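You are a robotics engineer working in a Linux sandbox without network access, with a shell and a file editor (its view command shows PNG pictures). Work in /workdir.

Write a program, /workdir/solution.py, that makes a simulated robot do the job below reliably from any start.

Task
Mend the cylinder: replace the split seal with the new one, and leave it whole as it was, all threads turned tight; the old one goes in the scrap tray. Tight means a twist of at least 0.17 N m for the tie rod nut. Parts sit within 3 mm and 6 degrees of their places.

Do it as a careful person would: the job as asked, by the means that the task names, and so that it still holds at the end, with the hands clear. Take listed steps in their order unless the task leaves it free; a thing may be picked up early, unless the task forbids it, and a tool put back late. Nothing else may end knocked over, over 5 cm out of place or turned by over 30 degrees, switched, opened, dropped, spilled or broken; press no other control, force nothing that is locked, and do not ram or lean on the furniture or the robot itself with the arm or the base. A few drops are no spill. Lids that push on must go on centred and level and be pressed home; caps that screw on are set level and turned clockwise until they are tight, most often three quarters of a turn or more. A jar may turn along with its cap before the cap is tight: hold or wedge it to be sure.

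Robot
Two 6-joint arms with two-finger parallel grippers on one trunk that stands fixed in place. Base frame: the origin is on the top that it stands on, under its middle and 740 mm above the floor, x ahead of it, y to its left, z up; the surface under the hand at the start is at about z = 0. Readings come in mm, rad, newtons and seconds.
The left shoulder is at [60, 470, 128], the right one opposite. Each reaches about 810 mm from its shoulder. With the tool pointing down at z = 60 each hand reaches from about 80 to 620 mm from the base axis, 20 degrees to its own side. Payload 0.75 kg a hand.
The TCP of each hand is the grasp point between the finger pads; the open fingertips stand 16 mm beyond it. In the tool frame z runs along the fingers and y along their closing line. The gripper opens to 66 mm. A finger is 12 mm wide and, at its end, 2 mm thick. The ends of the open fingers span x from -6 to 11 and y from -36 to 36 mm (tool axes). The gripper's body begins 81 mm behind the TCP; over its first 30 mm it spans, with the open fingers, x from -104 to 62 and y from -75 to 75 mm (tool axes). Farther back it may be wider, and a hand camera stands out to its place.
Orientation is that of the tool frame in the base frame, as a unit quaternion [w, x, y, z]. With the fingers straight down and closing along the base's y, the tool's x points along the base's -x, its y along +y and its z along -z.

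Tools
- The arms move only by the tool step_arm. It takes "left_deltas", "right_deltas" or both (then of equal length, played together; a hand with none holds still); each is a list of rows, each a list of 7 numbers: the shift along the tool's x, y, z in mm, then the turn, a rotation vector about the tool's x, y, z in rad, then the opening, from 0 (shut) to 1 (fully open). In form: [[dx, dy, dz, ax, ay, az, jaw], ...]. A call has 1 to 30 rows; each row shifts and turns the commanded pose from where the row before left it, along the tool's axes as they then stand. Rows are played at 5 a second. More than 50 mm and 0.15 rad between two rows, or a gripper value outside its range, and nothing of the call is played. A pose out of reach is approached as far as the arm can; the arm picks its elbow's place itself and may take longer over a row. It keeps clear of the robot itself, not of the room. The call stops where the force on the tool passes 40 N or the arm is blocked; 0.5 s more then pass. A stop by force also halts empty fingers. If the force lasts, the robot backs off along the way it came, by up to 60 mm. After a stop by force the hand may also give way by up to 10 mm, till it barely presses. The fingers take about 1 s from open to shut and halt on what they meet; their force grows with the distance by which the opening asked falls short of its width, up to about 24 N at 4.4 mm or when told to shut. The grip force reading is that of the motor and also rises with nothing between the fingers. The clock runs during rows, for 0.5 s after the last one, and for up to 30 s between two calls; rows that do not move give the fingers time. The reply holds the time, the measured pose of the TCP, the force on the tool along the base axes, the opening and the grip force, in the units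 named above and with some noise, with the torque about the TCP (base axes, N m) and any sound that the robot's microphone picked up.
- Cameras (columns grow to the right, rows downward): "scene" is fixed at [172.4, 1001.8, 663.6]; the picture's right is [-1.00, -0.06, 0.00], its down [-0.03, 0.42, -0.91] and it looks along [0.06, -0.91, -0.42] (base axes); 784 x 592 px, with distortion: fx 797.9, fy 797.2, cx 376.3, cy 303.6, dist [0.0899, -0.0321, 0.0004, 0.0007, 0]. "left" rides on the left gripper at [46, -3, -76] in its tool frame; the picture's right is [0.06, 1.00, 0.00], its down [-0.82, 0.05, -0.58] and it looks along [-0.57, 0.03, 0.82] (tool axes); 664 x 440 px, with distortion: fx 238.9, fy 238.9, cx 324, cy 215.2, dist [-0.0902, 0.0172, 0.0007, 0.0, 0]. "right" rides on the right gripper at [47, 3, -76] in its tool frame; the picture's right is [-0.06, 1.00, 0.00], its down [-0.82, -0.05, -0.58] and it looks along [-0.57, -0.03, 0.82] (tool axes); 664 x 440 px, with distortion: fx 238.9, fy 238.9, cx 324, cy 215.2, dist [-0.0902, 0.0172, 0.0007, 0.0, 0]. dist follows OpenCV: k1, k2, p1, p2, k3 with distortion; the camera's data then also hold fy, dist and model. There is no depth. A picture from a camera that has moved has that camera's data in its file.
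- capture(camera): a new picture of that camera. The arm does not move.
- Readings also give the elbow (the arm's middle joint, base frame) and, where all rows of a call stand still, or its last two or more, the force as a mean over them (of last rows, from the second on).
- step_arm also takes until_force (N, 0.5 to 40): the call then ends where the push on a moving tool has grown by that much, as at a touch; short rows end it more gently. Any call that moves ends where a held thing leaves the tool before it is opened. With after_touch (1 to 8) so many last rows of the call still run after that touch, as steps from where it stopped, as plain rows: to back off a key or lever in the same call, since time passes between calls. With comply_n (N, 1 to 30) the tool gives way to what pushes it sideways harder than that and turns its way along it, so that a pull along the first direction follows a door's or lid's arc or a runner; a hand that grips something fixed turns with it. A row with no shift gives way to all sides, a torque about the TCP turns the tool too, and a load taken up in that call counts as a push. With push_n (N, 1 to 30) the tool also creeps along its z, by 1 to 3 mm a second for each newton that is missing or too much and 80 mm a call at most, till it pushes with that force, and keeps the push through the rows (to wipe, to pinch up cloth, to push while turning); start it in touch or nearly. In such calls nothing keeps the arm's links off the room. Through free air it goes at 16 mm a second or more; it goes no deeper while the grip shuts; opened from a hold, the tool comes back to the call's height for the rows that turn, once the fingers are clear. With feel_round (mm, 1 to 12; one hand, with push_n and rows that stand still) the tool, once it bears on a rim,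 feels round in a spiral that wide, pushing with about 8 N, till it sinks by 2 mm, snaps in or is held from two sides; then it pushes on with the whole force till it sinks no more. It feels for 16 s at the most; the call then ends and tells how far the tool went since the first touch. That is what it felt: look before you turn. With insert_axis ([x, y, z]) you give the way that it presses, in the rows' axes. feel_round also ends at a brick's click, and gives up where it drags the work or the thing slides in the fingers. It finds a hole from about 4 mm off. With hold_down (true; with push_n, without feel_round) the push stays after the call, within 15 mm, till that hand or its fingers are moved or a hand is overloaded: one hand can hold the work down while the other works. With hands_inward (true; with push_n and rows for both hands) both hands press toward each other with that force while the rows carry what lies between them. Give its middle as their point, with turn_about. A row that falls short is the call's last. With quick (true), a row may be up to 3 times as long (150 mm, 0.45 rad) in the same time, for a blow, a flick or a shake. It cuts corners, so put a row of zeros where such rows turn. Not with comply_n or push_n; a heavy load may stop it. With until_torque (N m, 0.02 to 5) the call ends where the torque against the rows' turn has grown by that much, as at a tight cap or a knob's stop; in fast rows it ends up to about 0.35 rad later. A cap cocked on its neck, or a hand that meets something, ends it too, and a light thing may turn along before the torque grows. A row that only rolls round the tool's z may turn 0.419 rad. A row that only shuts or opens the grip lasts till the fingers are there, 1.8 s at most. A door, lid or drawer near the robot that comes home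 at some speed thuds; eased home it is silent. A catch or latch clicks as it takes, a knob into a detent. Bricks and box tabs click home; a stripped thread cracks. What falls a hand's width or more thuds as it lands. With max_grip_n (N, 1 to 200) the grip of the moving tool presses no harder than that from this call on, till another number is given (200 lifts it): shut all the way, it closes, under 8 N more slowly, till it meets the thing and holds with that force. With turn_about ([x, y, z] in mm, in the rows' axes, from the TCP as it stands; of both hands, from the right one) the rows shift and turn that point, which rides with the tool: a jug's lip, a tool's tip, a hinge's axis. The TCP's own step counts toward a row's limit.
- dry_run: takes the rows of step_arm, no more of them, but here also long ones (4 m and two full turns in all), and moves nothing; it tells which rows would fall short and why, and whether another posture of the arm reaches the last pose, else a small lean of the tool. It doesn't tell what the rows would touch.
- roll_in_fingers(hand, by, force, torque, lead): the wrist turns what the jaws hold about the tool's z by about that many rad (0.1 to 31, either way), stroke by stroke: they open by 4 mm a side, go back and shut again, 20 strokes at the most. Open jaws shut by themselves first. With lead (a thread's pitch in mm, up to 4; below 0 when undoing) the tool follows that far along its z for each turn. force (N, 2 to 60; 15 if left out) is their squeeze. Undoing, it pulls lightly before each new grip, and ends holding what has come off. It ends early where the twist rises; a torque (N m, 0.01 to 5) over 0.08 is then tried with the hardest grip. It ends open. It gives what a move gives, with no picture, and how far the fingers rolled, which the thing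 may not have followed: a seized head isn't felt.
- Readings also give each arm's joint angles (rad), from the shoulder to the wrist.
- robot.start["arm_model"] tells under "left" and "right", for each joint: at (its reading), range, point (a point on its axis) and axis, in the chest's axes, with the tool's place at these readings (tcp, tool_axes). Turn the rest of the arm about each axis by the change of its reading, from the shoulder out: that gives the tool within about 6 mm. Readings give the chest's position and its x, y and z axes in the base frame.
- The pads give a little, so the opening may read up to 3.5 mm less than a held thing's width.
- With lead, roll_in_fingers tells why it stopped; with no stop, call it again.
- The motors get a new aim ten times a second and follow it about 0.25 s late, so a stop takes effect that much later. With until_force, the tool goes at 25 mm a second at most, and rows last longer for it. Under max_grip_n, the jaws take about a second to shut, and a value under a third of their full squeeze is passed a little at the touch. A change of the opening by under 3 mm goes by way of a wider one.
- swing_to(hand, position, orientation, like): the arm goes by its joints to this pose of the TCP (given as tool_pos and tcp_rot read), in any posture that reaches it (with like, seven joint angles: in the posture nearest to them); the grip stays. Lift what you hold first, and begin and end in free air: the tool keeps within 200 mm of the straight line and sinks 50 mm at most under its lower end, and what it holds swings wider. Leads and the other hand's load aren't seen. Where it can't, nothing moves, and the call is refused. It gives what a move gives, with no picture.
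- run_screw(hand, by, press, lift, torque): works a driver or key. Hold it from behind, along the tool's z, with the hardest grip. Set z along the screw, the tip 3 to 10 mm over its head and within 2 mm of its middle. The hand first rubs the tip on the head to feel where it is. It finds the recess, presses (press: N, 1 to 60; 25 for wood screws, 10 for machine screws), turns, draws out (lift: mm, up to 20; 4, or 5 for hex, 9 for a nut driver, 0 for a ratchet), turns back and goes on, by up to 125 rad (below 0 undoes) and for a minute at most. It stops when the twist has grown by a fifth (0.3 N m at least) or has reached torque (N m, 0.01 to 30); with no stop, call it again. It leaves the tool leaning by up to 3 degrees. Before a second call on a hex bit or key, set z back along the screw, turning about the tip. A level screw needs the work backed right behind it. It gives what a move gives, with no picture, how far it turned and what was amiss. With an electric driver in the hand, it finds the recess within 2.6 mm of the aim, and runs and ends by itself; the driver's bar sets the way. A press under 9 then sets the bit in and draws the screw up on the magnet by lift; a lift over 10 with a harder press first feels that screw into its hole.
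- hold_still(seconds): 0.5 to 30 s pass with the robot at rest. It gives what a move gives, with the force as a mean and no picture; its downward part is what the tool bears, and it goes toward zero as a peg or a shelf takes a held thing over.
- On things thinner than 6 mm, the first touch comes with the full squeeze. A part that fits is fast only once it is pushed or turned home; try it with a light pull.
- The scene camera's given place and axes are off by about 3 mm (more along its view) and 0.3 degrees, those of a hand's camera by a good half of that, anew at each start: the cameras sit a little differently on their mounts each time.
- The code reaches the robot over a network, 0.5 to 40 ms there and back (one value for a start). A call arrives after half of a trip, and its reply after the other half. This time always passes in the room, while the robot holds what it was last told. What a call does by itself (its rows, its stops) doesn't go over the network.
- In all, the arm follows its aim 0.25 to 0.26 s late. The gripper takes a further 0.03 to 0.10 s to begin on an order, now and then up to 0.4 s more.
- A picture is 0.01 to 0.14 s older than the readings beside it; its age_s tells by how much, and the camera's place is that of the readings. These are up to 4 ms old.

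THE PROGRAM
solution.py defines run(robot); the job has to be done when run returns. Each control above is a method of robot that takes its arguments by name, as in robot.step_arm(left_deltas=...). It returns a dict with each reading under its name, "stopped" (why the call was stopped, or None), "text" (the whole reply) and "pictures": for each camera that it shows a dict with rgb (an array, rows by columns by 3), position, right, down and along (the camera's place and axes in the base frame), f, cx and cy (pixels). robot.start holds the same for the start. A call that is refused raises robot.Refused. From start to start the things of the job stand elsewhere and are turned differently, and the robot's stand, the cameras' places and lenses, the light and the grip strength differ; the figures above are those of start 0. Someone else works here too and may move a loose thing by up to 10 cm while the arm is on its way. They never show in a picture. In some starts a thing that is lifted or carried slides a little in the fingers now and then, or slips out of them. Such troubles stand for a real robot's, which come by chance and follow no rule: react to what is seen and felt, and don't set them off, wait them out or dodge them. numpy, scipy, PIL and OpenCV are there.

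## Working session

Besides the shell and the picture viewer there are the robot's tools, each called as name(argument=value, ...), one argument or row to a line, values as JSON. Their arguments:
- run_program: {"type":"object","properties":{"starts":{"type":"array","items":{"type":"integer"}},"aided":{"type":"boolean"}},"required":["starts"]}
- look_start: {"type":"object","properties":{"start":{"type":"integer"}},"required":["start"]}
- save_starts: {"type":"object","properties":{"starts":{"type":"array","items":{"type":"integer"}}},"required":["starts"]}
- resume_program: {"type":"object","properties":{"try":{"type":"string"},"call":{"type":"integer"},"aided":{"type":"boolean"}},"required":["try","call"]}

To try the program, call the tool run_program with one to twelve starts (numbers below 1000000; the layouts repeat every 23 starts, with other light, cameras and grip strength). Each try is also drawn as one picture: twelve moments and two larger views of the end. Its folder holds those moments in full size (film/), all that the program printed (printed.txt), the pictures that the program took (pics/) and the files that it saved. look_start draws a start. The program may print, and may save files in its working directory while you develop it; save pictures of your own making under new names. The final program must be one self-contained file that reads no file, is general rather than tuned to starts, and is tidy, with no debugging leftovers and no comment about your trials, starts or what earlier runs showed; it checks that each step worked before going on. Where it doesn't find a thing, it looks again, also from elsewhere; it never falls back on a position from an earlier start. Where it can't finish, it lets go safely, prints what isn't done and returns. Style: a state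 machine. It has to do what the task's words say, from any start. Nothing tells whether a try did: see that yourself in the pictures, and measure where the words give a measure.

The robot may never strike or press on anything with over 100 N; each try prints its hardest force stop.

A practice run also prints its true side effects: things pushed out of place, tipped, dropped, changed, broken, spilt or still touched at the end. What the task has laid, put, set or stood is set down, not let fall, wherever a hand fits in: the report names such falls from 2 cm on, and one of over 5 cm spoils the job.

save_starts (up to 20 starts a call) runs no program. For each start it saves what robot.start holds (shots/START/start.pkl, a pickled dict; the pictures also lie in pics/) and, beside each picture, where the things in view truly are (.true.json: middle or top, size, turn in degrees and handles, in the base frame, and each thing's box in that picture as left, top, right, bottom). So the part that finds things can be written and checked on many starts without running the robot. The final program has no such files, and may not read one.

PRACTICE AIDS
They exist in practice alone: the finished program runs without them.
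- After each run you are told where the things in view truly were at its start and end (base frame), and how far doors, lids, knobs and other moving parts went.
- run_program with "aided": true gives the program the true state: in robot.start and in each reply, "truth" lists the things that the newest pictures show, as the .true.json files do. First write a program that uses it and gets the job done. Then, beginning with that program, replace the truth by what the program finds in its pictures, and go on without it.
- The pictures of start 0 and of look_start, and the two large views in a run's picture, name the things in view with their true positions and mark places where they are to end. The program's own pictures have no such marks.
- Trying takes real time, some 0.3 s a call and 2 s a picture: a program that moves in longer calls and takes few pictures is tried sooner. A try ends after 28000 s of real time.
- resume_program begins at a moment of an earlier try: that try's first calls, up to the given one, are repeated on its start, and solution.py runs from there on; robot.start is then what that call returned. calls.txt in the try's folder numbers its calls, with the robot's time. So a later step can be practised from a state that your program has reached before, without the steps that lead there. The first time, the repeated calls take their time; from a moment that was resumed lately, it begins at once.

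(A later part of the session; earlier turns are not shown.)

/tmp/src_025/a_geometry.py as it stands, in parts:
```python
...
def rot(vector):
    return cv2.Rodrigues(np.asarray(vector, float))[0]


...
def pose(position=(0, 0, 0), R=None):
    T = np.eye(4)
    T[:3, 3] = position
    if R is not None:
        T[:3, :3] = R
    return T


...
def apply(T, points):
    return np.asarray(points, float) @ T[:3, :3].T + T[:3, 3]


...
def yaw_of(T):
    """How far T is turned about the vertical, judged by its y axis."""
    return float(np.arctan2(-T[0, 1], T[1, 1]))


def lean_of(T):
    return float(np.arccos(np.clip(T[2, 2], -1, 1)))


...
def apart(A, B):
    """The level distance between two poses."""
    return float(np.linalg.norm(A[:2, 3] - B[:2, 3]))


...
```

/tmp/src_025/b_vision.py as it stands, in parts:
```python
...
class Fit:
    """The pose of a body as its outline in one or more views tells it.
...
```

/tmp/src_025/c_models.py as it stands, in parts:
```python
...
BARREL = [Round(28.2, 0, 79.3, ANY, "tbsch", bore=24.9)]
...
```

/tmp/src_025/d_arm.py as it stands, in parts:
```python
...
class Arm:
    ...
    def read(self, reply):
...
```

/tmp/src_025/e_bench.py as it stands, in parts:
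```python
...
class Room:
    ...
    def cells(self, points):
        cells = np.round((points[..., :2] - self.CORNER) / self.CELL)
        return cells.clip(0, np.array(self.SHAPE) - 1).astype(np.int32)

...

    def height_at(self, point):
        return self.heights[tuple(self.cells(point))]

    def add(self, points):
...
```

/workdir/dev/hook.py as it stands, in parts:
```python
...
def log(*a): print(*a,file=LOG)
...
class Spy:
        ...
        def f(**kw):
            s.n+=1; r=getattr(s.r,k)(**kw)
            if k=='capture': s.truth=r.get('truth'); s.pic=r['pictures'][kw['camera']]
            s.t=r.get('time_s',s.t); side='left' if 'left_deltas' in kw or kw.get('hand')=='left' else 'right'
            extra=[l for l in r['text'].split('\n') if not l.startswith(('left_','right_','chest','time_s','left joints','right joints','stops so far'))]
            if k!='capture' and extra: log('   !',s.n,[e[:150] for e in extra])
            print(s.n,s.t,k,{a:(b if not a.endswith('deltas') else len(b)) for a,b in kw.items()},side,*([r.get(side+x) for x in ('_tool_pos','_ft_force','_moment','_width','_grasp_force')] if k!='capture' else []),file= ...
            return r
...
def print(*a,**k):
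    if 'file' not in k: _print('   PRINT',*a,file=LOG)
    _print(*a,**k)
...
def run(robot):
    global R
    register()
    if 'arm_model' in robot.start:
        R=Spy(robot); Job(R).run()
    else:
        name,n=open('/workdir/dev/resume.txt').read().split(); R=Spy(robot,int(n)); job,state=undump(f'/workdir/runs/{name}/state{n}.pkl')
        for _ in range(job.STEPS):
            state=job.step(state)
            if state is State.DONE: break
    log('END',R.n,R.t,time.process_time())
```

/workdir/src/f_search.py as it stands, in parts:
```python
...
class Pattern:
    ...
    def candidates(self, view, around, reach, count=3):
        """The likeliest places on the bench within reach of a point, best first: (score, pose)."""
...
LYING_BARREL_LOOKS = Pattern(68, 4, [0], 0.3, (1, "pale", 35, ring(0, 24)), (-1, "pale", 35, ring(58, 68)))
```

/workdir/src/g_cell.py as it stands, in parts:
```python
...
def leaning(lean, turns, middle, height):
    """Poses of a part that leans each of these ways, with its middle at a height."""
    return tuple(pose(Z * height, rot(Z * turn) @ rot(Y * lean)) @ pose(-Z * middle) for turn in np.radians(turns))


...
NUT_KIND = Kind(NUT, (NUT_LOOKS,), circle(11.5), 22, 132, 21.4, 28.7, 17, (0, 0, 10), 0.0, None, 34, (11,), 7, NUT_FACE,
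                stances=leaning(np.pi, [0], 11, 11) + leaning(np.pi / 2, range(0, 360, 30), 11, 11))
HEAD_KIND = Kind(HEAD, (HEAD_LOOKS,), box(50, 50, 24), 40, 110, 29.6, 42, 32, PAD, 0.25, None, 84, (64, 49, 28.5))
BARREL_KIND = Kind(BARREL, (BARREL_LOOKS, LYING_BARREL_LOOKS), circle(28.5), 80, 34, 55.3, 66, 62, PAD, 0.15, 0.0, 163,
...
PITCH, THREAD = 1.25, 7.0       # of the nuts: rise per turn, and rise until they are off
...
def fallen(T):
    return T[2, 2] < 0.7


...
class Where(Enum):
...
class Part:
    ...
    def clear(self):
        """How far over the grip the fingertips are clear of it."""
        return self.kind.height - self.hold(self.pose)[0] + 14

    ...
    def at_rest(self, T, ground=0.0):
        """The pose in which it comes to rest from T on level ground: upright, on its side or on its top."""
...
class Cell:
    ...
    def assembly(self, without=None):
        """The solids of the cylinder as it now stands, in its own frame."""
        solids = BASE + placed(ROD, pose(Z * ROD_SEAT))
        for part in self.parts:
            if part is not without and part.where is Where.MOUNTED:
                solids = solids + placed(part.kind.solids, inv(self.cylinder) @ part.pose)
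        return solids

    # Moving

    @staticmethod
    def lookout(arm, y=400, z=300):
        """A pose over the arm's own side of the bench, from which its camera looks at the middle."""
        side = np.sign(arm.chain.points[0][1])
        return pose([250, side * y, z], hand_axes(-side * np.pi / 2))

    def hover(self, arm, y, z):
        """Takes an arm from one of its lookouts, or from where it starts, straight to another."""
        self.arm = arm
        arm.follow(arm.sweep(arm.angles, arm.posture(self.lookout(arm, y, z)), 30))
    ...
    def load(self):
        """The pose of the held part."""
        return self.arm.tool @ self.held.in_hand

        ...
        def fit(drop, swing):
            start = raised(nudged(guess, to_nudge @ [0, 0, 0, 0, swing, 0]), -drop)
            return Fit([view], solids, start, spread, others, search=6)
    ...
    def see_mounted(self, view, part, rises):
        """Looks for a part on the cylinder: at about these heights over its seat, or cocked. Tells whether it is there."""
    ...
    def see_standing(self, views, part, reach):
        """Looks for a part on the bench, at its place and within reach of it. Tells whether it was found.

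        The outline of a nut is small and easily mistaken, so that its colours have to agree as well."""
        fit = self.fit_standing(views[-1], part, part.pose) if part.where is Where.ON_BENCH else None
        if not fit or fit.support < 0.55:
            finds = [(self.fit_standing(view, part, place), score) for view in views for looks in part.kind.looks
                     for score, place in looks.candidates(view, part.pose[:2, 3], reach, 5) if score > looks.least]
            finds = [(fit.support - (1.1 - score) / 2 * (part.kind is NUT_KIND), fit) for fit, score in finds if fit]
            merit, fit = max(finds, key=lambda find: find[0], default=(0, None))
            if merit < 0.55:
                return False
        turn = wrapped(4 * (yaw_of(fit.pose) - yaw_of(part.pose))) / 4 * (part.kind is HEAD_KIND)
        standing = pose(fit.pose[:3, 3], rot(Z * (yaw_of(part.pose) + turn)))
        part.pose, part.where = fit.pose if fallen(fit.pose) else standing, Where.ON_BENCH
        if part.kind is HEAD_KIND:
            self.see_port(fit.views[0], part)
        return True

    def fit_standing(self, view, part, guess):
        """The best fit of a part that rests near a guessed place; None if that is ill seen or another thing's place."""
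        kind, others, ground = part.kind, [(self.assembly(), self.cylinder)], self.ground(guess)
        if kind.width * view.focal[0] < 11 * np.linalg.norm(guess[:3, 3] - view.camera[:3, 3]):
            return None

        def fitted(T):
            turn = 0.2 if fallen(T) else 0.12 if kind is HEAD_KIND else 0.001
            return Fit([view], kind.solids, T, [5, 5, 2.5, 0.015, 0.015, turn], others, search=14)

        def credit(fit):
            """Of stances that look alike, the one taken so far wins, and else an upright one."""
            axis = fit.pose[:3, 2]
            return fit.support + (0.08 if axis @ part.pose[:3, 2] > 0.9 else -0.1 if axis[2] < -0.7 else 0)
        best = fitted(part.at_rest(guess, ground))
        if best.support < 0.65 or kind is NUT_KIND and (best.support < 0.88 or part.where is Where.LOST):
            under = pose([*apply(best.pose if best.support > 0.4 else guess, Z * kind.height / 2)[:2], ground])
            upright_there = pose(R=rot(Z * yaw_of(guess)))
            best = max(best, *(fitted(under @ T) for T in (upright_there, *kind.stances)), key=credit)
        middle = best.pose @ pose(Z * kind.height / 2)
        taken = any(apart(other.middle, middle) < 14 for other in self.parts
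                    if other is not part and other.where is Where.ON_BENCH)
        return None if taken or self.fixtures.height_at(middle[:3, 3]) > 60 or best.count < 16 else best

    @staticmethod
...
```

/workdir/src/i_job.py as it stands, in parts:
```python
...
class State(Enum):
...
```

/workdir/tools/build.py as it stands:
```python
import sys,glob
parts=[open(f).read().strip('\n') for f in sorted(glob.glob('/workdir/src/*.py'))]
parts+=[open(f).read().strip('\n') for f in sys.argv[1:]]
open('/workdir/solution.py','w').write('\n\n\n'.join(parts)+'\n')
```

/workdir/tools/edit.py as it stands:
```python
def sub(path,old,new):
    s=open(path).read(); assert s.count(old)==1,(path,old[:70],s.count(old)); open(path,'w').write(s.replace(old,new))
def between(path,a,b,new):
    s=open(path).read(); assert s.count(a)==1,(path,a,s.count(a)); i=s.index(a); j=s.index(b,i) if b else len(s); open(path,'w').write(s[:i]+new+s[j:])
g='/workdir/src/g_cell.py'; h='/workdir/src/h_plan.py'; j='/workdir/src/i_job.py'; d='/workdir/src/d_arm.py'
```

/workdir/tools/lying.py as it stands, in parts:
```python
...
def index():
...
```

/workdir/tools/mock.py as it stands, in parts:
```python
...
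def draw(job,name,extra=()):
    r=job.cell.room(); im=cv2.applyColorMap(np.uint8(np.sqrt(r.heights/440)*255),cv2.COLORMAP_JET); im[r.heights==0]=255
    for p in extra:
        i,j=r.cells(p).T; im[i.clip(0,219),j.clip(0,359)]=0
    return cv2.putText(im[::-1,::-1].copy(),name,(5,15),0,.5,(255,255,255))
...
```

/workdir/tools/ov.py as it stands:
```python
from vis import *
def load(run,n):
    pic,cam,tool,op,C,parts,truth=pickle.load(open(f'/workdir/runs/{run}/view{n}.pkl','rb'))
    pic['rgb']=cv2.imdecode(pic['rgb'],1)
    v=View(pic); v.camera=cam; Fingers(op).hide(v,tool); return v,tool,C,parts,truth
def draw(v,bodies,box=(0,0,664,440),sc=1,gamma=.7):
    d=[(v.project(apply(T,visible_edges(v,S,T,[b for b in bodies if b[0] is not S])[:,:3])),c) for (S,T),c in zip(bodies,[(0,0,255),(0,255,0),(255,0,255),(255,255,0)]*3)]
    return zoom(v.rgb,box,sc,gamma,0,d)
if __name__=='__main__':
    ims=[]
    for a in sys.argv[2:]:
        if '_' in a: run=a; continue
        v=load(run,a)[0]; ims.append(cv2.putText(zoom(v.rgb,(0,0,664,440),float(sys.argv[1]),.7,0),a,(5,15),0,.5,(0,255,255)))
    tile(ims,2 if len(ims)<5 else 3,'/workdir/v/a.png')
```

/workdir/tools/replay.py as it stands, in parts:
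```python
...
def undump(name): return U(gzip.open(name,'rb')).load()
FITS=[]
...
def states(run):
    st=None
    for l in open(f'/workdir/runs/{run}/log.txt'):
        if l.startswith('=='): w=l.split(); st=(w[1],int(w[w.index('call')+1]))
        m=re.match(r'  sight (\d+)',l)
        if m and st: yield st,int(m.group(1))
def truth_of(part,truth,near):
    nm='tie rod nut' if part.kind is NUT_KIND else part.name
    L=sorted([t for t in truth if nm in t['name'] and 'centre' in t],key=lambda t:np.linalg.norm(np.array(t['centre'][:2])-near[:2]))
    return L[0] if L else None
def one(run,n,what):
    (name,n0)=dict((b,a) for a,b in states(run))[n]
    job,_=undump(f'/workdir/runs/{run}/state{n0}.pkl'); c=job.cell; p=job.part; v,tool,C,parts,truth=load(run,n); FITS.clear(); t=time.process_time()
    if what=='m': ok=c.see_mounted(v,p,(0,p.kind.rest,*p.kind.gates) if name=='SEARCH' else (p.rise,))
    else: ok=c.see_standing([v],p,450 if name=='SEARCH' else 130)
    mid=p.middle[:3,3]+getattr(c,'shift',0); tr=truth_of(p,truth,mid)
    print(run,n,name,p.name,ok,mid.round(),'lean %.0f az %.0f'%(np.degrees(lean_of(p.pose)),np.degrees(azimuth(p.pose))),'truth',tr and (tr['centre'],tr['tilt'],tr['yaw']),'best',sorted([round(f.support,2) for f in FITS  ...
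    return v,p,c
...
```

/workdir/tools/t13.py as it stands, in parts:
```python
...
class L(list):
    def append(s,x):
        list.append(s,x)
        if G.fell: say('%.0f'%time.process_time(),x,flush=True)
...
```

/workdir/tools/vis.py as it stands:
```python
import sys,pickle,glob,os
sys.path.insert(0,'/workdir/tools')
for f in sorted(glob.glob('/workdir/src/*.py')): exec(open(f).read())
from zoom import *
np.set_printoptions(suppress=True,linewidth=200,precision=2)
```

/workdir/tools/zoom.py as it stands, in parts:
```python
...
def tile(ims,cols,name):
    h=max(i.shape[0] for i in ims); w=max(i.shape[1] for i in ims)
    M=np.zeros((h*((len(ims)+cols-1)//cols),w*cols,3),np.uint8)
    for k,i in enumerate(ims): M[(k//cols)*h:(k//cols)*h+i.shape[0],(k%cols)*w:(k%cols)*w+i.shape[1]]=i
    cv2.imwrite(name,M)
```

View /workdir/v/a.png

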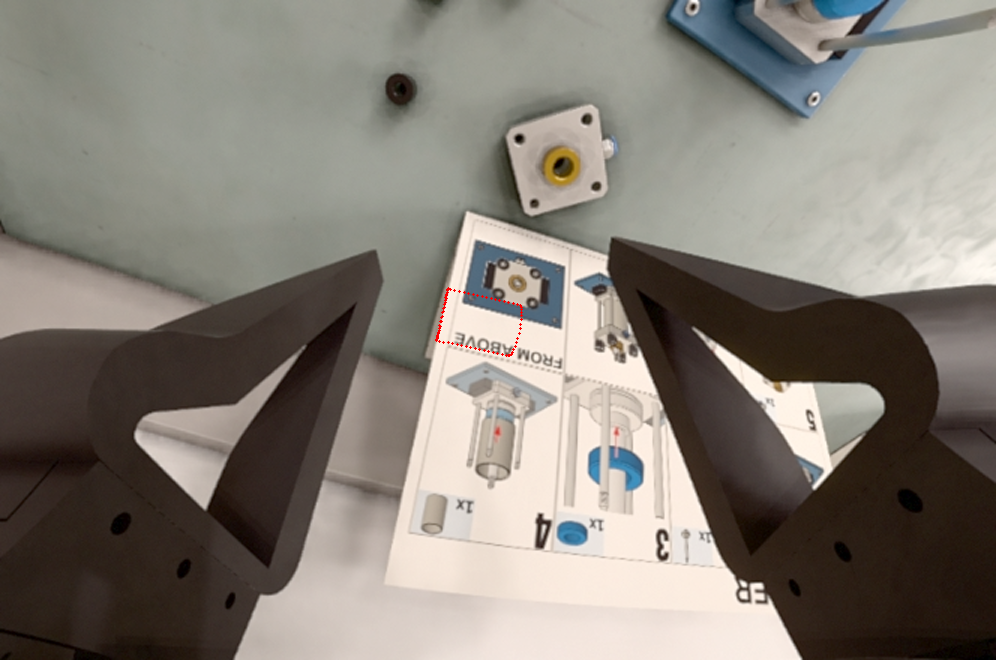

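```bash
cd /workdir/tools && python3 - <<'EOF'
from edit import *
e='/workdir/src/e_bench.py'
sub(e,'''    def height_at(self, point):
        return self.heights[tuple(self.cells(point))]
''','''    def hides(self, point, eye):
        """Whether something stands well into the line of sight to a point."""
        ray = np.linspace(point, eye, 40)
        return (self.heights[tuple(self.cells(ray).T)] > ray[:, 2] + 50).any()
''')
sub(g,'''        if kind.width * view.focal[0] < 11 * np.linalg.norm(guess[:3, 3] - view.camera[:3, 3]):
            return None
''','''        eye, middle = view.camera[:3, 3], apply(guess, Z * kind.height / 2)
        if kind.width * view.focal[0] < 11 * np.linalg.norm(middle - eye) or self.fixtures.hides(middle, eye):
            return None
''')
sub(g,'''            under = pose([*apply(best.pose if best.support > 0.4 else guess, Z * kind.height / 2)[:2], ground])
            upright_there = pose(R=rot(Z * yaw_of(guess)))
            best = max(best, *(fitted(under @ T) for T in (upright_there, *kind.stances)), key=credit)
        middle = best.pose @ pose(Z * kind.height / 2)
        taken = any(apart(other.middle, middle) < 14 for other in self.parts
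                    if other is not part and other.where is Where.ON_BENCH)
        return None if taken or self.fixtures.height_at(middle[:3, 3]) > 60 or best.count < 16 else best
''','''            under = pose([*(apply(best.pose, Z * kind.height / 2) if best.support > 0.4 else middle)[:2], ground])
            stances = (pose(R=rot(Z * yaw_of(guess))), *kind.stances)
            best = max(best, *(fitted(under @ T) for T in stances), key=credit)
        taken = any(apart(other.middle, best.pose @ pose(Z * kind.height / 2)) < 14 for other in self.parts
                    if other is not part and other.where is Where.ON_BENCH)
        return None if taken or best.count < 16 else best
''')
sub(g,"looks.candidates(view, part.pose[:2, 3], reach, 5)","looks.candidates(view, part.pose[:2, 3], reach, 8)")
EOF
grep -n height_at ../src/*.py
cat > /tmp/t6.py <<'EOF'
import sys; sys.path.insert(0,'/workdir/tools')
from replay import *
for run in sys.argv[1:]:
    seen=[]
    for (name,n0),n in states(run):
        if name=='SEARCH':
            tool=load(run,n)[1]; key=tuple((tool[:3,3]/40).round())
            if key in seen: continue
            seen.append(key); one(run,n,'s')
EOF
(python3 /tmp/t6.py 025_start94 025_start96 025_start99 025_start93 > /tmp/a0.txt 2>&1 &); python3 /tmp/t6.py 025_start95 025_start97 025_start98 025_start101 > /tmp/a1.txt 2>&1; sleep 20; cat /tmp/a0.txt /tmp/a1.txt | cut -c5-190 | grep -v False; grep -c False /tmp/a0.txt /tmp/a1.txt
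```

```text
start94 360 SEARCH split seal True [ 316. -335.    7.] lean 0 az 0 truth ([315.0, -334.0, 7.0], 180, -52.0) best [0.27, 0.27, 0.8] 11 0.7s
start94 383 SEARCH split seal True [ 319. -335.    7.] lean 0 az 0 truth ([318.0, -335.0, 7.0], 180, -55.0) best [0.26, 0.26, 0.84] 11 0.7s
start94 427 SEARCH new seal True [189.  14.   6.] lean 0 az 0 truth ([188.0, 12.0, 7.0], 0, 109.0) best [0.78] 1 0.3s
start94 452 SEARCH new seal True [189.  12.   7.] lean 0 az 0 truth ([189.0, 12.0, 7.0], 0, 108.0) best [0.78] 1 0.3s
start94 515 SEARCH barrel True [ 145. -176.   27.] lean 90 az 98 truth ([145.0, -178.0, 28.0], 90, -171.0) best [0.71, 0.85, 0.88] 70 3.8s
start94 517 SEARCH barrel True [ 681. -193.   27.] lean 90 az 100 truth ([145.0, -178.0, 28.0], 90, -171.0) best [0.64, 0.66, 0.67] 56 3.6s
start94 521 SEARCH barrel True [ 145. -178.   29.] lean 90 az 98 truth ([145.0, -178.0, 28.0], 90, -171.0) best [0.38, 0.94, 0.95] 56 3.7s
start94 529 SEARCH barrel True [ 145. -177.   28.] lean 90 az 99 truth ([145.0, -178.0, 28.0], 90, -171.0) best [0.56, 0.96, 0.96] 42 2.7s
start94 531 SEARCH barrel True [ 145. -178.   30.] lean 90 az 98 truth ([145.0, -178.0, 28.0], 90, -171.0) best [0.87, 0.88, 0.88] 140 6.7s
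start94 533 SEARCH barrel True [ 146. -177.   28.] lean 90 az 99 truth ([145.0, -178.0, 28.0], 90, -171.0) best [0.42, 0.88, 0.89] 42 3.0s
start94 558 SEARCH barrel True [ 145. -178.   30.] lean 90 az 98 truth ([145.0, -178.0, 28.0], 90, -171.0) best [0.93, 0.93, 0.98] 126 6.2s
start94 769 SEARCH barrel True [485. 121.  30.] lean 90 az 96 truth ([145.0, -178.0, 28.0], 90, -171.0) best [0.3, 0.3, 0.66] 14 2.0s
start96 133 SEARCH second nut True [ 348. -151.   11.] lean 180 az 166 truth ([347.0, -152.0, 11.0], 0, -79.0) best [0.71, 0.74, 0.79] 75 3.1s
start96 135 SEARCH second nut True [ 348. -152.   11.] lean 90 az -59 truth ([347.0, -152.0, 11.0], 0, -79.0) best [0.52, 0.58, 0.73] 45 1.9s
start96 197 SEARCH third nut True [159. 141.  11.] lean 180 az -156 truth ([159.0, 142.0, 11.0], 0, 159.0) best [1.0, 1.0, 1.0] 60 2.3s
start96 460 SEARCH new seal True [ 311. -158.    7.] lean 0 az 0 truth ([310.0, -158.0, 7.0], 0, -177.0) best [0.81] 1 0.3s
start96 575 SEARCH barrel True [401.  30.  29.] lean 90 az 108 truth ([151.0, -73.0, 28.0], 90, -143.0) best [0.55, 0.58, 0.61] 56 3.1s
start96 577 SEARCH barrel True [151. -73.  27.] lean 90 az 128 truth ([151.0, -73.0, 28.0], 90, -143.0) best [0.5, 0.77, 0.78] 98 4.6s
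start96 580 SEARCH barrel True [151. -73.  29.] lean 90 az 126 truth ([151.0, -73.0, 28.0], 90, -143.0) best [0.46, 0.48, 0.91] 84 4.2s
start96 583 SEARCH barrel True [488. 123.  28.] lean 90 az 18 truth ([151.0, -73.0, 28.0], 90, -143.0) best [0.58, 0.59, 0.6] 56 3.1s
start96 587 SEARCH barrel True [411. 100.  29.] lean 90 az -162 truth ([151.0, -73.0, 28.0], 90, -143.0) best [0.48, 0.68, 0.7] 112 5.0s
start96 590 SEARCH barrel True [151. -72.  28.] lean 90 az 128 truth ([151.0, -73.0, 28.0], 90, -143.0) best [0.87, 0.89, 0.9] 126 5.6s
start96 600 SEARCH barrel True [402.  86.  29.] lean 90 az 20 truth ([151.0, -73.0, 28.0], 90, -143.0) best [0.57, 0.58, 0.59] 84 5.1s
start96 609 SEARCH barrel True [151. -73.  28.] lean 89 az 127 truth ([151.0, -73.0, 28.0], 90, -143.0) best [0.54, 0.59, 0.82] 84 4.2s
start96 664 SEARCH barrel True [151. -73.  27.] lean 90 az 127 truth ([151.0, -73.0, 28.0], 90, -143.0) best [0.47, 0.74, 0.74] 98 5.2s
start96 778 SEARCH barrel True [404.  25.  29.] lean 90 az 109 truth ([151.0, -73.0, 28.0], 90, -143.0) best [0.43, 0.54, 0.61] 56 3.8s
start99 299 SEARCH barrel True [393. 109.  28.] lean 90 az 36 truth ([-1828.0, -484.0, -712.0], 90, 119.0) best [0.57, 0.78, 0.79] 168 9.1s
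start99 304 SEARCH barrel True [370.  88.  31.] lean 90 az 89 truth None best [0.75, 0.75, 0.75] 70 4.1s
start99 309 SEARCH barrel True [ 364. -254.   31.] lean 89 az 95 truth None best [0.47, 0.5, 0.75] 98 6.4s
start95 74 SEARCH first nut True [244. 147.  11.] lean 180 az -89 truth ([244.0, 147.0, 11.0], 0, -84.0) best [1.0, 1.0, 1.0] 30 2.1s
start95 374 SEARCH barrel True [478. 274.  28.] lean 90 az 92 truth ([257.0, 13.0, 104.0], 1, -73.0) best [0.49, 0.51, 0.55] 42 3.0s
start97 132 SEARCH second nut True [ 319. -228.   11.] lean 180 az 101 truth ([318.0, -228.0, 11.0], 0, 156.0) best [1.0, 1.0, 1.0] 75 3.3s
start97 246 SEARCH fourth nut True [ 189. -219.   11.] lean 180 az 121 truth ([189.0, -220.0, 11.0], 0, 157.0) best [1.0, 1.0, 1.0] 75 3.3s
start97 363 SEARCH barrel True [20. 91. 28.] lean 90 az 38 truth ([243.0, -100.0, 74.0], 0, -87.0) best [0.52, 0.55, 0.56] 112 6.8s
start97 522 SEARCH new seal True [ 391. -162.    7.] lean 0 az 0 truth ([391.0, -162.0, 7.0], 0, -124.0) best [0.79] 1 0.4s
start98 136 SEARCH second nut True [ 304. -609.   12.] lean 180 az -130 truth ([304.0, -607.0, 11.0], 90, 41.0) best [1.0, 1.0, 1.0] 30 1.9s
start98 383 SEARCH new seal True [  68. -141.    7.] lean 0 az 0 truth ([68.0, -142.0, 7.0], 0, 177.0) best [0.73] 1 0.3s
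start98 475 SEARCH barrel True [ 328. -479.   40.] lean 0 az 0 truth ([327.0, -477.0, 40.0], 0, 179.0) best [0.49, 0.55, 0.84] 71 3.7s
start98 496 SEARCH barrel True [ 370. -426.   40.] lean 0 az 0 truth ([369.0, -425.0, 40.0], 0, -174.0) best [0.34, 0.36, 0.85] 57 3.3s
start101 357 SEARCH barrel True [ 473. -264.   30.] lean 90 az 89 truth ([-202.0, -689.0, -712.0], 90, 104.0) best [0.55, 0.57, 0.57] 98 5.5s
start101 363 SEARCH barrel True [ 471. -287.   29.] lean 90 az 88 truth ([-202.0, -689.0, -712.0], 90, 104.0) best [0.53, 0.91, 0.95] 98 5.5s
start101 444 SEARCH barrel True [ 470. -287.   30.] lean 90 az 88 truth None best [0.57, 0.87, 0.91] 98 4.9s
/tmp/a0.txt:33
/tmp/a1.txt:69
```

```bash
cd /workdir/tools && cat > /tmp/t5.py <<'EOF'
import sys; sys.path.insert(0,'/workdir/tools')
from replay import *
ims=[]
for run,n in (('025_start101',363),('025_start99',299),('025_start99',304),('025_start99',309),('025_start96',587),('025_start94',517)):
    v,p,c=one(run,n,'s'); f=min([f for f in FITS],key=lambda f:np.linalg.norm(f.pose-p.pose)); print(f.count,[(round(s,2)) for s,T in LYING_BARREL_LOOKS.candidates(v,p.middle[:2,3],30,1)])
    ims.append(draw(v,[(BARREL,p.pose)],sc=.8))
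tile(ims,3,'/workdir/v/a.png')
for run,n in (('025_start94',515),('025_start94',521),('025_start94',531),('025_start96',577),('025_start96',580),('025_start96',590),('025_start96',609)):
    v,p,c=one(run,n,'s'); f=min([f for f in FITS],key=lambda f:np.linalg.norm(f.pose-p.pose)); print(f.count,[(round(s,2)) for s,T in LYING_BARREL_LOOKS.candidates(v,p.middle[:2,3],30,1)])
EOF
python3 /tmp/t5.py | cut -c1-170
```

```text
025_start101 363 SEARCH barrel True [ 471. -287.   29.] lean 90 az 88 truth ([-202.0, -689.0, -712.0], 90, 104.0) best [0.53, 0.91, 0.95] 98 5.1s
22 [0.73]
025_start99 299 SEARCH barrel True [393. 109.  28.] lean 90 az 36 truth ([-1828.0, -484.0, -712.0], 90, 119.0) best [0.57, 0.78, 0.79] 168 7.5s
28 [0.79]
025_start99 304 SEARCH barrel True [370.  88.  31.] lean 90 az 89 truth None best [0.75, 0.75, 0.75] 70 4.5s
110 [0.57]
025_start99 309 SEARCH barrel True [ 364. -254.   31.] lean 89 az 95 truth None best [0.47, 0.5, 0.75] 98 4.8s
52 [0.77]
025_start96 587 SEARCH barrel True [411. 100.  29.] lean 90 az -162 truth ([151.0, -73.0, 28.0], 90, -143.0) best [0.48, 0.68, 0.7] 112 5.4s
20 [0.69]
025_start94 517 SEARCH barrel True [ 681. -193.   27.] lean 90 az 100 truth ([145.0, -178.0, 28.0], 90, -171.0) best [0.64, 0.66, 0.67] 56 3.6s
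75 [0.49]
025_start94 515 SEARCH barrel True [ 145. -176.   27.] lean 90 az 98 truth ([145.0, -178.0, 28.0], 90, -171.0) best [0.71, 0.85, 0.88] 70 3.7s
52 [0.72]
025_start94 521 SEARCH barrel True [ 145. -178.   29.] lean 90 az 98 truth ([145.0, -178.0, 28.0], 90, -171.0) best [0.38, 0.94, 0.95] 56 3.5s
84 [0.74]
025_start94 531 SEARCH barrel True [ 145. -178.   30.] lean 90 az 98 truth ([145.0, -178.0, 28.0], 90, -171.0) best [0.87, 0.88, 0.88] 140 6.8s
93 [0.9]
025_start96 577 SEARCH barrel True [151. -73.  27.] lean 90 az 128 truth ([151.0, -73.0, 28.0], 90, -143.0) best [0.5, 0.77, 0.78] 98 4.9s
105 [0.36]
025_start96 580 SEARCH barrel True [151. -73.  29.] lean 90 az 126 truth ([151.0, -73.0, 28.0], 90, -143.0) best [0.46, 0.48, 0.91] 84 4.2s
76 [0.96]
025_start96 590 SEARCH barrel True [151. -72.  28.] lean 90 az 128 truth ([151.0, -73.0, 28.0], 90, -143.0) best [0.87, 0.89, 0.9] 126 5.4s
71 [1.0]
025_start96 609 SEARCH barrel True [151. -73.  28.] lean 89 az 127 truth ([151.0, -73.0, 28.0], 90, -143.0) best [0.54, 0.59, 0.82] 84 4.3s
79 [0.97]
```

View /workdir/v/a.png

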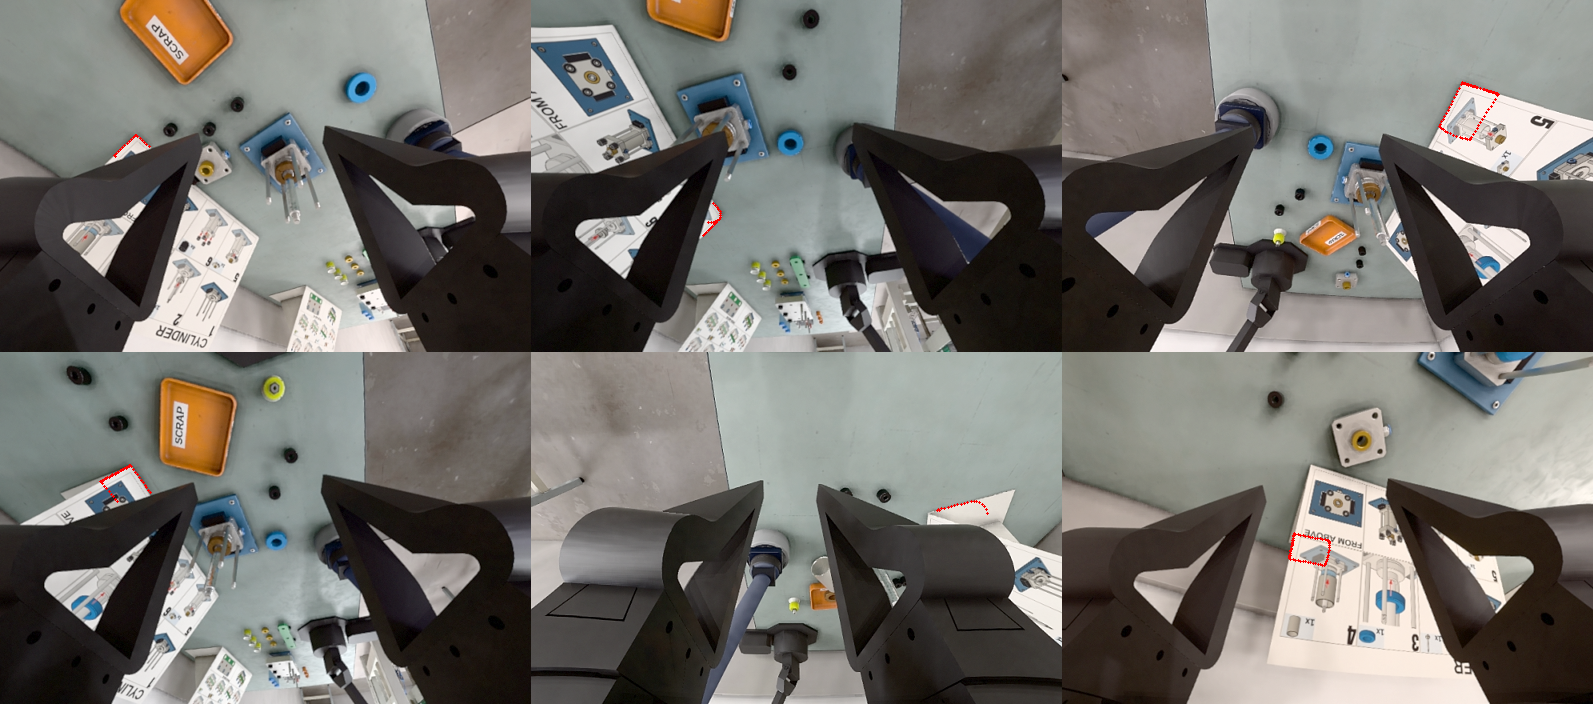

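```bash
cd /workdir/tools && python3 - <<'EOF'
from edit import *
e='/workdir/src/e_bench.py'
sub(e,'''        """Whether something stands well into the line of sight to a point."""
        ray = np.linspace(point, eye, 40)
        return (self.heights[tuple(self.cells(ray).T)] > ray[:, 2] + 50).any()
''','''        """Whether something stands in the line of sight to a point."""
        ray = np.linspace(point, eye, 60)
        return (self.heights[tuple(self.cells(ray).T)] > ray[:, 2] + 15).any()
''')
between(g,'    def fit_standing(','    @staticmethod\n    def see_port','''    def could_show(self, view, part, place):
        """Whether a part at a place would be near enough to be told, in plain sight and not where another one is."""
        eye, middle = view.camera[:3, 3], place @ pose(Z * part.kind.height / 2)
        near = part.kind.width * view.focal[0] > 11 * np.linalg.norm(middle[:3, 3] - eye)
        return near and not self.fixtures.hides(middle[:3, 3], eye) and all(
            apart(other.middle, middle) > 14 for other in self.parts if other is not part and other.where is Where.ON_BENCH)

    def fit_standing(self, view, part, guess):
        """The best fit of a part that rests near a guessed place, or None."""
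        kind, others, ground = part.kind, [(self.assembly(), self.cylinder)], self.ground(guess)

        def fitted(T):
            turn = 0.2 if fallen(T) else 0.12 if kind is HEAD_KIND else 0.001
            return Fit([view], kind.solids, T, [5, 5, 2.5, 0.015, 0.015, turn], others, search=14)

        def credit(fit):
            """Of stances that look alike, the one taken so far wins, and else an upright one."""
            axis = fit.pose[:3, 2]
            return fit.support + (0.08 if axis @ part.pose[:3, 2] > 0.9 else -0.1 if axis[2] < -0.7 else 0)
        if not self.could_show(view, part, guess):
            return None
        best = fitted(part.at_rest(guess, ground))
        if best.support < 0.65 or kind is NUT_KIND and (best.support < 0.88 or part.where is Where.LOST):
            under = pose([*apply(best.pose if best.support > 0.4 else guess, Z * kind.height / 2)[:2], ground])
            best = max(best, *(fitted(under @ T) for T in (pose(R=rot(Z * yaw_of(guess))), *kind.stances)), key=credit)
        return best if best.count >= 16 and self.could_show(view, part, best.pose) else None

''')
EOF
(python3 /tmp/t6.py 025_start94 025_start96 025_start99 025_start93 > /tmp/a0.txt 2>&1 &); python3 /tmp/t6.py 025_start95 025_start97 025_start98 025_start101 > /tmp/a1.txt 2>&1; sleep 20; cat /tmp/a0.txt /tmp/a1.txt | cut -c5-190 | grep -v False; grep -c False /tmp/a0.txt /tmp/a1.txt
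```

```text
start94 360 SEARCH split seal True [ 316. -335.    7.] lean 0 az 0 truth ([315.0, -334.0, 7.0], 180, -52.0) best [0.27, 0.27, 0.8] 11 0.8s
start94 383 SEARCH split seal True [ 319. -335.    7.] lean 0 az 0 truth ([318.0, -335.0, 7.0], 180, -55.0) best [0.26, 0.26, 0.84] 11 0.8s
start94 427 SEARCH new seal True [189.  14.   6.] lean 0 az 0 truth ([188.0, 12.0, 7.0], 0, 109.0) best [0.78] 1 0.4s
start94 452 SEARCH new seal True [189.  12.   7.] lean 0 az 0 truth ([189.0, 12.0, 7.0], 0, 108.0) best [0.78] 1 0.4s
start94 515 SEARCH barrel True [ 145. -176.   27.] lean 90 az 98 truth ([145.0, -178.0, 28.0], 90, -171.0) best [0.71, 0.85, 0.88] 56 3.9s
start94 517 SEARCH barrel True [ 626. -202.   26.] lean 90 az 100 truth ([145.0, -178.0, 28.0], 90, -171.0) best [0.64, 0.66, 0.67] 56 3.7s
start94 521 SEARCH barrel True [ 145. -178.   29.] lean 90 az 98 truth ([145.0, -178.0, 28.0], 90, -171.0) best [0.38, 0.94, 0.95] 56 3.6s
start94 529 SEARCH barrel True [ 145. -177.   28.] lean 90 az 99 truth ([145.0, -178.0, 28.0], 90, -171.0) best [0.56, 0.96, 0.96] 42 3.1s
start94 531 SEARCH barrel True [ 145. -178.   29.] lean 90 az 98 truth ([145.0, -178.0, 28.0], 90, -171.0) best [0.56, 0.87, 0.87] 126 6.3s
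start94 533 SEARCH barrel True [ 146. -177.   28.] lean 90 az 99 truth ([145.0, -178.0, 28.0], 90, -171.0) best [0.37, 0.88, 0.89] 28 2.5s
start94 558 SEARCH barrel True [ 145. -178.   30.] lean 90 az 98 truth ([145.0, -178.0, 28.0], 90, -171.0) best [0.93, 0.93, 0.98] 126 6.8s
start96 133 SEARCH second nut True [ 348. -151.   11.] lean 180 az 166 truth ([347.0, -152.0, 11.0], 0, -79.0) best [0.71, 0.74, 0.79] 45 2.9s
start96 135 SEARCH second nut True [ 348. -152.   11.] lean 90 az -59 truth ([347.0, -152.0, 11.0], 0, -79.0) best [0.52, 0.58, 0.73] 15 1.1s
start96 197 SEARCH third nut True [159. 141.  11.] lean 180 az -156 truth ([159.0, 142.0, 11.0], 0, 159.0) best [1.0, 1.0, 1.0] 15 1.2s
start96 460 SEARCH new seal True [ 311. -158.    7.] lean 0 az 0 truth ([310.0, -158.0, 7.0], 0, -177.0) best [0.81] 1 0.3s
start96 575 SEARCH barrel True [401.  30.  29.] lean 90 az 108 truth ([151.0, -73.0, 28.0], 90, -143.0) best [0.55, 0.58, 0.61] 42 2.9s
start96 577 SEARCH barrel True [151. -73.  27.] lean 90 az 128 truth ([151.0, -73.0, 28.0], 90, -143.0) best [0.5, 0.77, 0.78] 84 4.6s
start96 580 SEARCH barrel True [151. -73.  29.] lean 90 az 126 truth ([151.0, -73.0, 28.0], 90, -143.0) best [0.46, 0.48, 0.91] 84 4.6s
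start96 590 SEARCH barrel True [151. -72.  28.] lean 90 az 128 truth ([151.0, -73.0, 28.0], 90, -143.0) best [0.87, 0.89, 0.9] 126 5.8s
start96 609 SEARCH barrel True [151. -73.  28.] lean 89 az 127 truth ([151.0, -73.0, 28.0], 90, -143.0) best [0.54, 0.59, 0.82] 84 4.5s
start96 664 SEARCH barrel True [151. -73.  27.] lean 90 az 127 truth ([151.0, -73.0, 28.0], 90, -143.0) best [0.47, 0.74, 0.74] 84 4.4s
start96 778 SEARCH barrel True [404.  25.  29.] lean 90 az 109 truth ([151.0, -73.0, 28.0], 90, -143.0) best [0.43, 0.54, 0.61] 42 3.1s
start99 304 SEARCH barrel True [370.  88.  31.] lean 90 az 89 truth None best [0.43, 0.75, 0.75] 42 3.0s
start95 74 SEARCH first nut True [244. 147.  11.] lean 180 az -89 truth ([244.0, 147.0, 11.0], 0, -84.0) best [1.0, 1.0, 1.0] 15 1.7s
start97 132 SEARCH second nut True [ 319. -228.   11.] lean 180 az 101 truth ([318.0, -228.0, 11.0], 0, 156.0) best [0.86, 0.95, 1.0] 15 1.1s
start97 246 SEARCH fourth nut True [ 189. -219.   11.] lean 180 az 121 truth ([189.0, -220.0, 11.0], 0, 157.0) best [0.95, 1.0, 1.0] 15 1.3s
start97 363 SEARCH barrel True [20. 91. 28.] lean 90 az 38 truth ([243.0, -100.0, 74.0], 0, -87.0) best [0.52, 0.55, 0.56] 84 5.2s
start97 522 SEARCH new seal True [ 391. -162.    7.] lean 0 az 0 truth ([391.0, -162.0, 7.0], 0, -124.0) best [0.79] 1 0.4s
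start98 136 SEARCH second nut True [ 304. -609.   12.] lean 180 az -130 truth ([304.0, -607.0, 11.0], 90, 41.0) best [0.86, 0.86, 0.91] 15 1.1s
start98 383 SEARCH new seal True [  68. -141.    7.] lean 0 az 0 truth ([68.0, -142.0, 7.0], 0, 177.0) best [0.73] 1 0.3s
start98 475 SEARCH barrel True [ 328. -479.   40.] lean 0 az 0 truth ([327.0, -477.0, 40.0], 0, 179.0) best [0.49, 0.55, 0.84] 71 3.2s
start98 496 SEARCH barrel True [ 370. -426.   40.] lean 0 az 0 truth ([369.0, -425.0, 40.0], 0, -174.0) best [0.22, 0.23, 0.85] 43 2.6s
/tmp/a0.txt:39
/tmp/a1.txt:73
```

```bash
cd /workdir/tools && python3 - <<'EOF'
from edit import *
sub(g,"The outline of a nut is small and easily mistaken, so that its colours have to agree as well.","The outline of a nut or of a fallen part is easily mistaken, so that its colours have to agree as well.")
sub(g,'''            finds = [(fit.support - (1.1 - score) / 2 * (part.kind is NUT_KIND), fit) for fit, score in finds if fit]
''','''            finds = [(fit.support - (1.1 - score) / 2 * (part.kind is NUT_KIND or fallen(fit.pose)), fit)
                     for fit, score in finds if fit]
''')
EOF
cat > regress.py <<'EOF'
"""Replays the bench looks (PARK, FETCH) and mounted looks of finished runs through the present code; prints the odd ones."""
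import sys; from replay import *
import io,contextlib
tot=bad=0
for run in sys.argv[1:]:
    L=open(f'/workdir/runs/{run}/log.txt').read().split('\n'); st=None; job=None
    for k,l in enumerate(L):
        if l.startswith('=='): w=l.split(); st=(w[1],int(w[w.index('call')+1])); job=None
        m=re.match(r'  sight (\d+)',l)
        if not m or not st or st[0]=='SURVEY': continue
        nxt=next((x for x in L[k+1:k+3] if not x.startswith('  move')),'')
        what='s' if nxt.startswith('  standing') else 'm' if nxt.startswith('  mounted') else None
        if not what: continue
        if job is None: job,_=undump(f'/workdir/runs/{run}/state{st[1]}.pkl')
        c=job.cell; p=job.part; v,tool,C,parts,truth=load(run,int(m.group(1))); c.held=None
        for q,(nm,wh,T) in zip(c.parts,parts): q.where=Where[wh]; q.pose=T
        was='True' in nxt.split('[')[0]; FITS.clear()
        if what=='s': ok=c.see_standing([v],p,{'PARK':60,'FETCH':130}.get(st[0],450))
        else: ok=c.see_mounted(v,p,(0,p.kind.rest,*p.kind.gates) if st[0]=='SEARCH' else (0,THREAD/2,THREAD) if p.kind is NUT_KIND else (p.rise,))
        mid=p.middle[:3,3]+getattr(c,'shift',0); tr=truth_of(p,truth,mid); tot+=1
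        err=np.array(tr['centre'])-mid if tr else np.zeros(3)
        if p.kind is HEAD_KIND: err[:2]=max(0,np.hypot(*err[:2])-6)
        if ok!=was or ok and (abs(err).max()>4.5 or (tr and abs(np.degrees(lean_of(p.pose))-tr['tilt'])>30)):
            bad+=1; print(run,m.group(1),st[0],what,p.name,ok,'was',was,err.round(),'lean %.0f'%np.degrees(lean_of(p.pose)),tr and tr['tilt'],sorted([round(f.support,2) for f in FITS if f.count>15])[-3:],flush=True)
print('total',tot,'odd',bad)
EOF
cd /workdir/runs; R=$(ls -d 024_* 023_*); cd ../tools; (python3 regress.py $(echo "$R" | sed -n '1~2p') > /tmp/a0.txt 2>&1 &); python3 regress.py $(echo "$R" | sed -n '2~2p') > /tmp/a1.txt 2>&1; sleep 15; cat /tmp/a0.txt /tmp/a1.txt
```

```text
024_start77 448 FETCH s first nut True was True [ 0. -4.  2.] lean 90 53 [0.58, 0.58, 0.6]
024_start77 450 FETCH s first nut True was False [ 1. -4.  2.] lean 90 53 [0.56, 0.57, 0.59]
024_start77 452 SEARCH s first nut True was True [ 0. -3.  2.] lean 90 53 [0.95, 0.95, 1.0]
024_start77 455 FETCH s first nut True was True [ 1. -4.  2.] lean 90 53 [0.61, 0.62, 0.62]
024_start77 457 FETCH s first nut False was True [ 1. -4.  2.] lean 90 53 [0.53, 0.54, 0.54]
024_start80 470 SEARCH s first nut True was True [-1.  1. -0.] lean 180 90 [1.0, 1.0, 1.0]
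024_start80 774 SEARCH s fourth nut True was True [-3. -1.  0.] lean 180 0 [1.0, 1.0, 1.0]
total 329 odd 2
```

```bash
cd /workdir/tools && cat /tmp/a0.txt /tmp/a1.txt | tail -n 12; python3 - <<'EOF'
from edit import *
sub(g,'''                stances=leaning(np.pi, [0], 11, 11) + leaning(np.pi / 2, range(0, 360, 30), 11, 11))''',
'''                stances=leaning(np.pi, [0], 11, 11) + leaning(np.pi / 2, range(0, 360, 30), 11, 11)
                + leaning(0.93, range(0, 360, 30), 11, 12.8))''')
EOF
(python3 regress.py 021_start26 021_start29 022_start26 022_start27 022_start28 022_start29 > /tmp/a0.txt 2>&1 &); python3 regress.py 024_start77 024_start80 023_start10 025_start98 025_start97; sleep 10; cat /tmp/a0.txt
```

```text
024_start77 448 FETCH s first nut True was True [ 0. -4.  2.] lean 90 53 [0.58, 0.58, 0.6]
024_start77 450 FETCH s first nut True was False [ 1. -4.  2.] lean 90 53 [0.56, 0.57, 0.59]
024_start77 452 SEARCH s first nut True was True [ 0. -3.  2.] lean 90 53 [0.95, 0.95, 1.0]
024_start77 455 FETCH s first nut True was True [ 1. -4.  2.] lean 90 53 [0.61, 0.62, 0.62]
024_start77 457 FETCH s first nut False was True [ 1. -4.  2.] lean 90 53 [0.53, 0.54, 0.54]
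total 384 odd 5
024_start80 470 SEARCH s first nut True was True [-1.  1. -0.] lean 180 90 [1.0, 1.0, 1.0]
024_start80 774 SEARCH s fourth nut True was True [-3. -1.  0.] lean 180 0 [1.0, 1.0, 1.0]
total 329 odd 2
024_start77 450 FETCH s first nut True was False [ 1. -5.  3.] lean 53 53 [0.59, 0.97, 0.99]
024_start77 452 SEARCH s first nut True was True [ 0. -3.  2.] lean 90 53 [0.95, 1.0, 1.0]
024_start77 457 FETCH s first nut True was True [ 1. -5.  2.] lean 53 53 [0.57, 1.0, 1.0]
024_start77 477 PARK s first nut True was True [5. 2. 3.] lean 54 90 [0.39, 0.41, 0.61]
024_start80 470 SEARCH s first nut True was True [-1.  1. -0.] lean 180 90 [1.0, 1.0, 1.0]
024_start80 774 SEARCH s fourth nut True was True [-3. -1.  0.] lean 180 0 [1.0, 1.0, 1.0]
025_start98 136 SEARCH s second nut True was True [-0.  2. -1.] lean 180 90 [0.86, 0.86, 0.91]
025_start98 307 SEARCH s head False was True [ 162.  162. -193.] lean 1 144 []
025_start97 132 SEARCH s second nut True was True [-1.  0.  0.] lean 180 0 [0.86, 0.95, 1.0]
025_start97 246 SEARCH s fourth nut True was True [-0. -1.  0.] lean 180 0 [0.95, 1.0, 1.0]
025_start97 336 SEARCH s head False was True [  73.   73. -188.] lean 2 180 []
total 347 odd 11
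021_start26 77 SEARCH s first nut True was True [ 0. -2. -2.] lean 53 90 [0.95, 1.0, 1.0]
021_start29 104 PARK s first nut True was False [ 3.  2. -1.] lean 0 0 [0.51, 0.61, 0.62]
021_start29 154 SEARCH s first nut True was True [ 2.  1. -2.] lean 53 90 [0.91, 0.92, 1.0]
022_start26 197 FETCH s first nut True was True [0. 0. 3.] lean 0 180 [0.86, 0.86, 0.93]
022_start26 199 FETCH s first nut True was True [0. 0. 3.] lean 0 180 [0.84, 0.84, 0.85]
022_start26 241 FETCH s first nut True was True [-1. -0.  3.] lean 0 180 [0.86, 0.86, 0.88]
022_start26 243 FETCH s first nut True was True [-1. -0.  4.] lean 0 180 [0.85, 0.85, 0.85]
022_start26 269 SEARCH m first nut True was True [-0.  0.  0.] lean 0 180 [0.36, 0.7, 0.94]
022_start27 95 SEARCH s first nut False was True [300.  28. 133.] lean 90 0 []
022_start27 106 SEARCH s first nut False was True [252. -31. 132.] lean 0 0 []
022_start27 112 SEARCH s first nut False was True [197. -70. 132.] lean 90 0 []
022_start27 287 FETCH s first nut True was True [ 1. -2.  2.] lean 0 180 [0.96]
022_start27 289 FETCH s first nut True was True [ 1. -2.  2.] lean 0 180 [1.0]
022_start28 81 SEARCH s first nut True was True [1. 2. 0.] lean 0 90 [0.72, 0.74, 0.75]
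022_start28 86 SEARCH s first nut False was True [1. 4. 0.] lean 90 90 [0.57, 0.57, 0.62]
022_start28 96 SEARCH s first nut True was True [ 2.  2. -2.] lean 53 90 [0.67, 0.68, 0.7]
022_start28 101 SEARCH s first nut True was True [ 3.  2. -2.] lean 53 90 [0.6, 0.7, 0.7]
022_start28 106 SEARCH s first nut True was True [ 2.  2. -2.] lean 53 90 [0.65, 0.74, 0.78]
022_start28 111 SEARCH s first nut True was True [ 2.  1. -2.] lean 53 90 [0.57, 0.62, 0.65]
022_start28 116 SEARCH s first nut True was True [ 1.  1. -2.] lean 53 90 [0.62, 0.65, 0.65]
022_start28 121 SEARCH s first nut True was True [ 2.  1. -2.] lean 53 90 [0.64, 0.71, 0.74]
022_start28 126 SEARCH s first nut True was True [-1.  5. -2.] lean 53 90 [0.61, 0.62, 0.67]
022_start28 131 SEARCH s first nut True was True [-3. -2. -0.] lean 0 90 [0.61, 0.67, 0.81]
total 113 odd 23
```

```bash
cd /workdir/tools && python3 - <<'EOF'
from edit import *
sub(g,'''            """Of stances that look alike, the one taken so far wins, and else an upright one."""
            axis = fit.pose[:3, 2]
            return fit.support + (0.08 if axis @ part.pose[:3, 2] > 0.9 else -0.1 if axis[2] < -0.7 else 0)
''','''            """Of stances that look alike, the one taken so far wins, and else one on its foot or on its side."""
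            axis = fit.pose[:3, 2]
            unlikely = fallen(fit.pose) and abs(axis[2]) > 0.3
            return fit.support + (0.08 if axis @ part.pose[:3, 2] > 0.9 else -0.1 * unlikely)
''')
k='/workdir/dev/hook.py'
sub(k,"name,n=open('/workdir/dev/resume.txt').read().split();","name,n,*stop=next(l for l in open('/workdir/dev/resume.txt') if l.split()[0].split('start')[-1]==os.getcwd().split('start')[-1]).split();")
sub(k,'''            if state is State.DONE: break
''','''            if state is State.DONE or stop and state.name==stop[0] and stop[1] in job.part.name: break
''')
EOF
cd /workdir; cat > dev/resume.txt <<'EOF'
025_start99 364 FETCH new
025_start100 343 FETCH new
025_start92 403 FETCH barrel
025_start94 513 FETCH head
025_start96 554 FETCH head
EOF
python3 tools/build.py dev/hook.py; ls runs/025_start94 | grep -v "state\|view"; head -5 runs/025_start94/calls.txt; sed -n 510,516p runs/025_start94/calls.txt
```

```text
calls.txt
film
film.png
log.txt
pics
printed.txt
replies.txt
solution.py
1 4.1 s step_arm
2 8.1 s step_arm
3 8.2 s capture
4 30.9 s step_arm
5 30.9 s capture
510 932.3 s step_arm
511 933.9 s step_arm
512 934.6 s step_arm
513 935.5 s step_arm
514 937.3 s step_arm
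515 937.3 s capture
516 941.1 s step_arm
```

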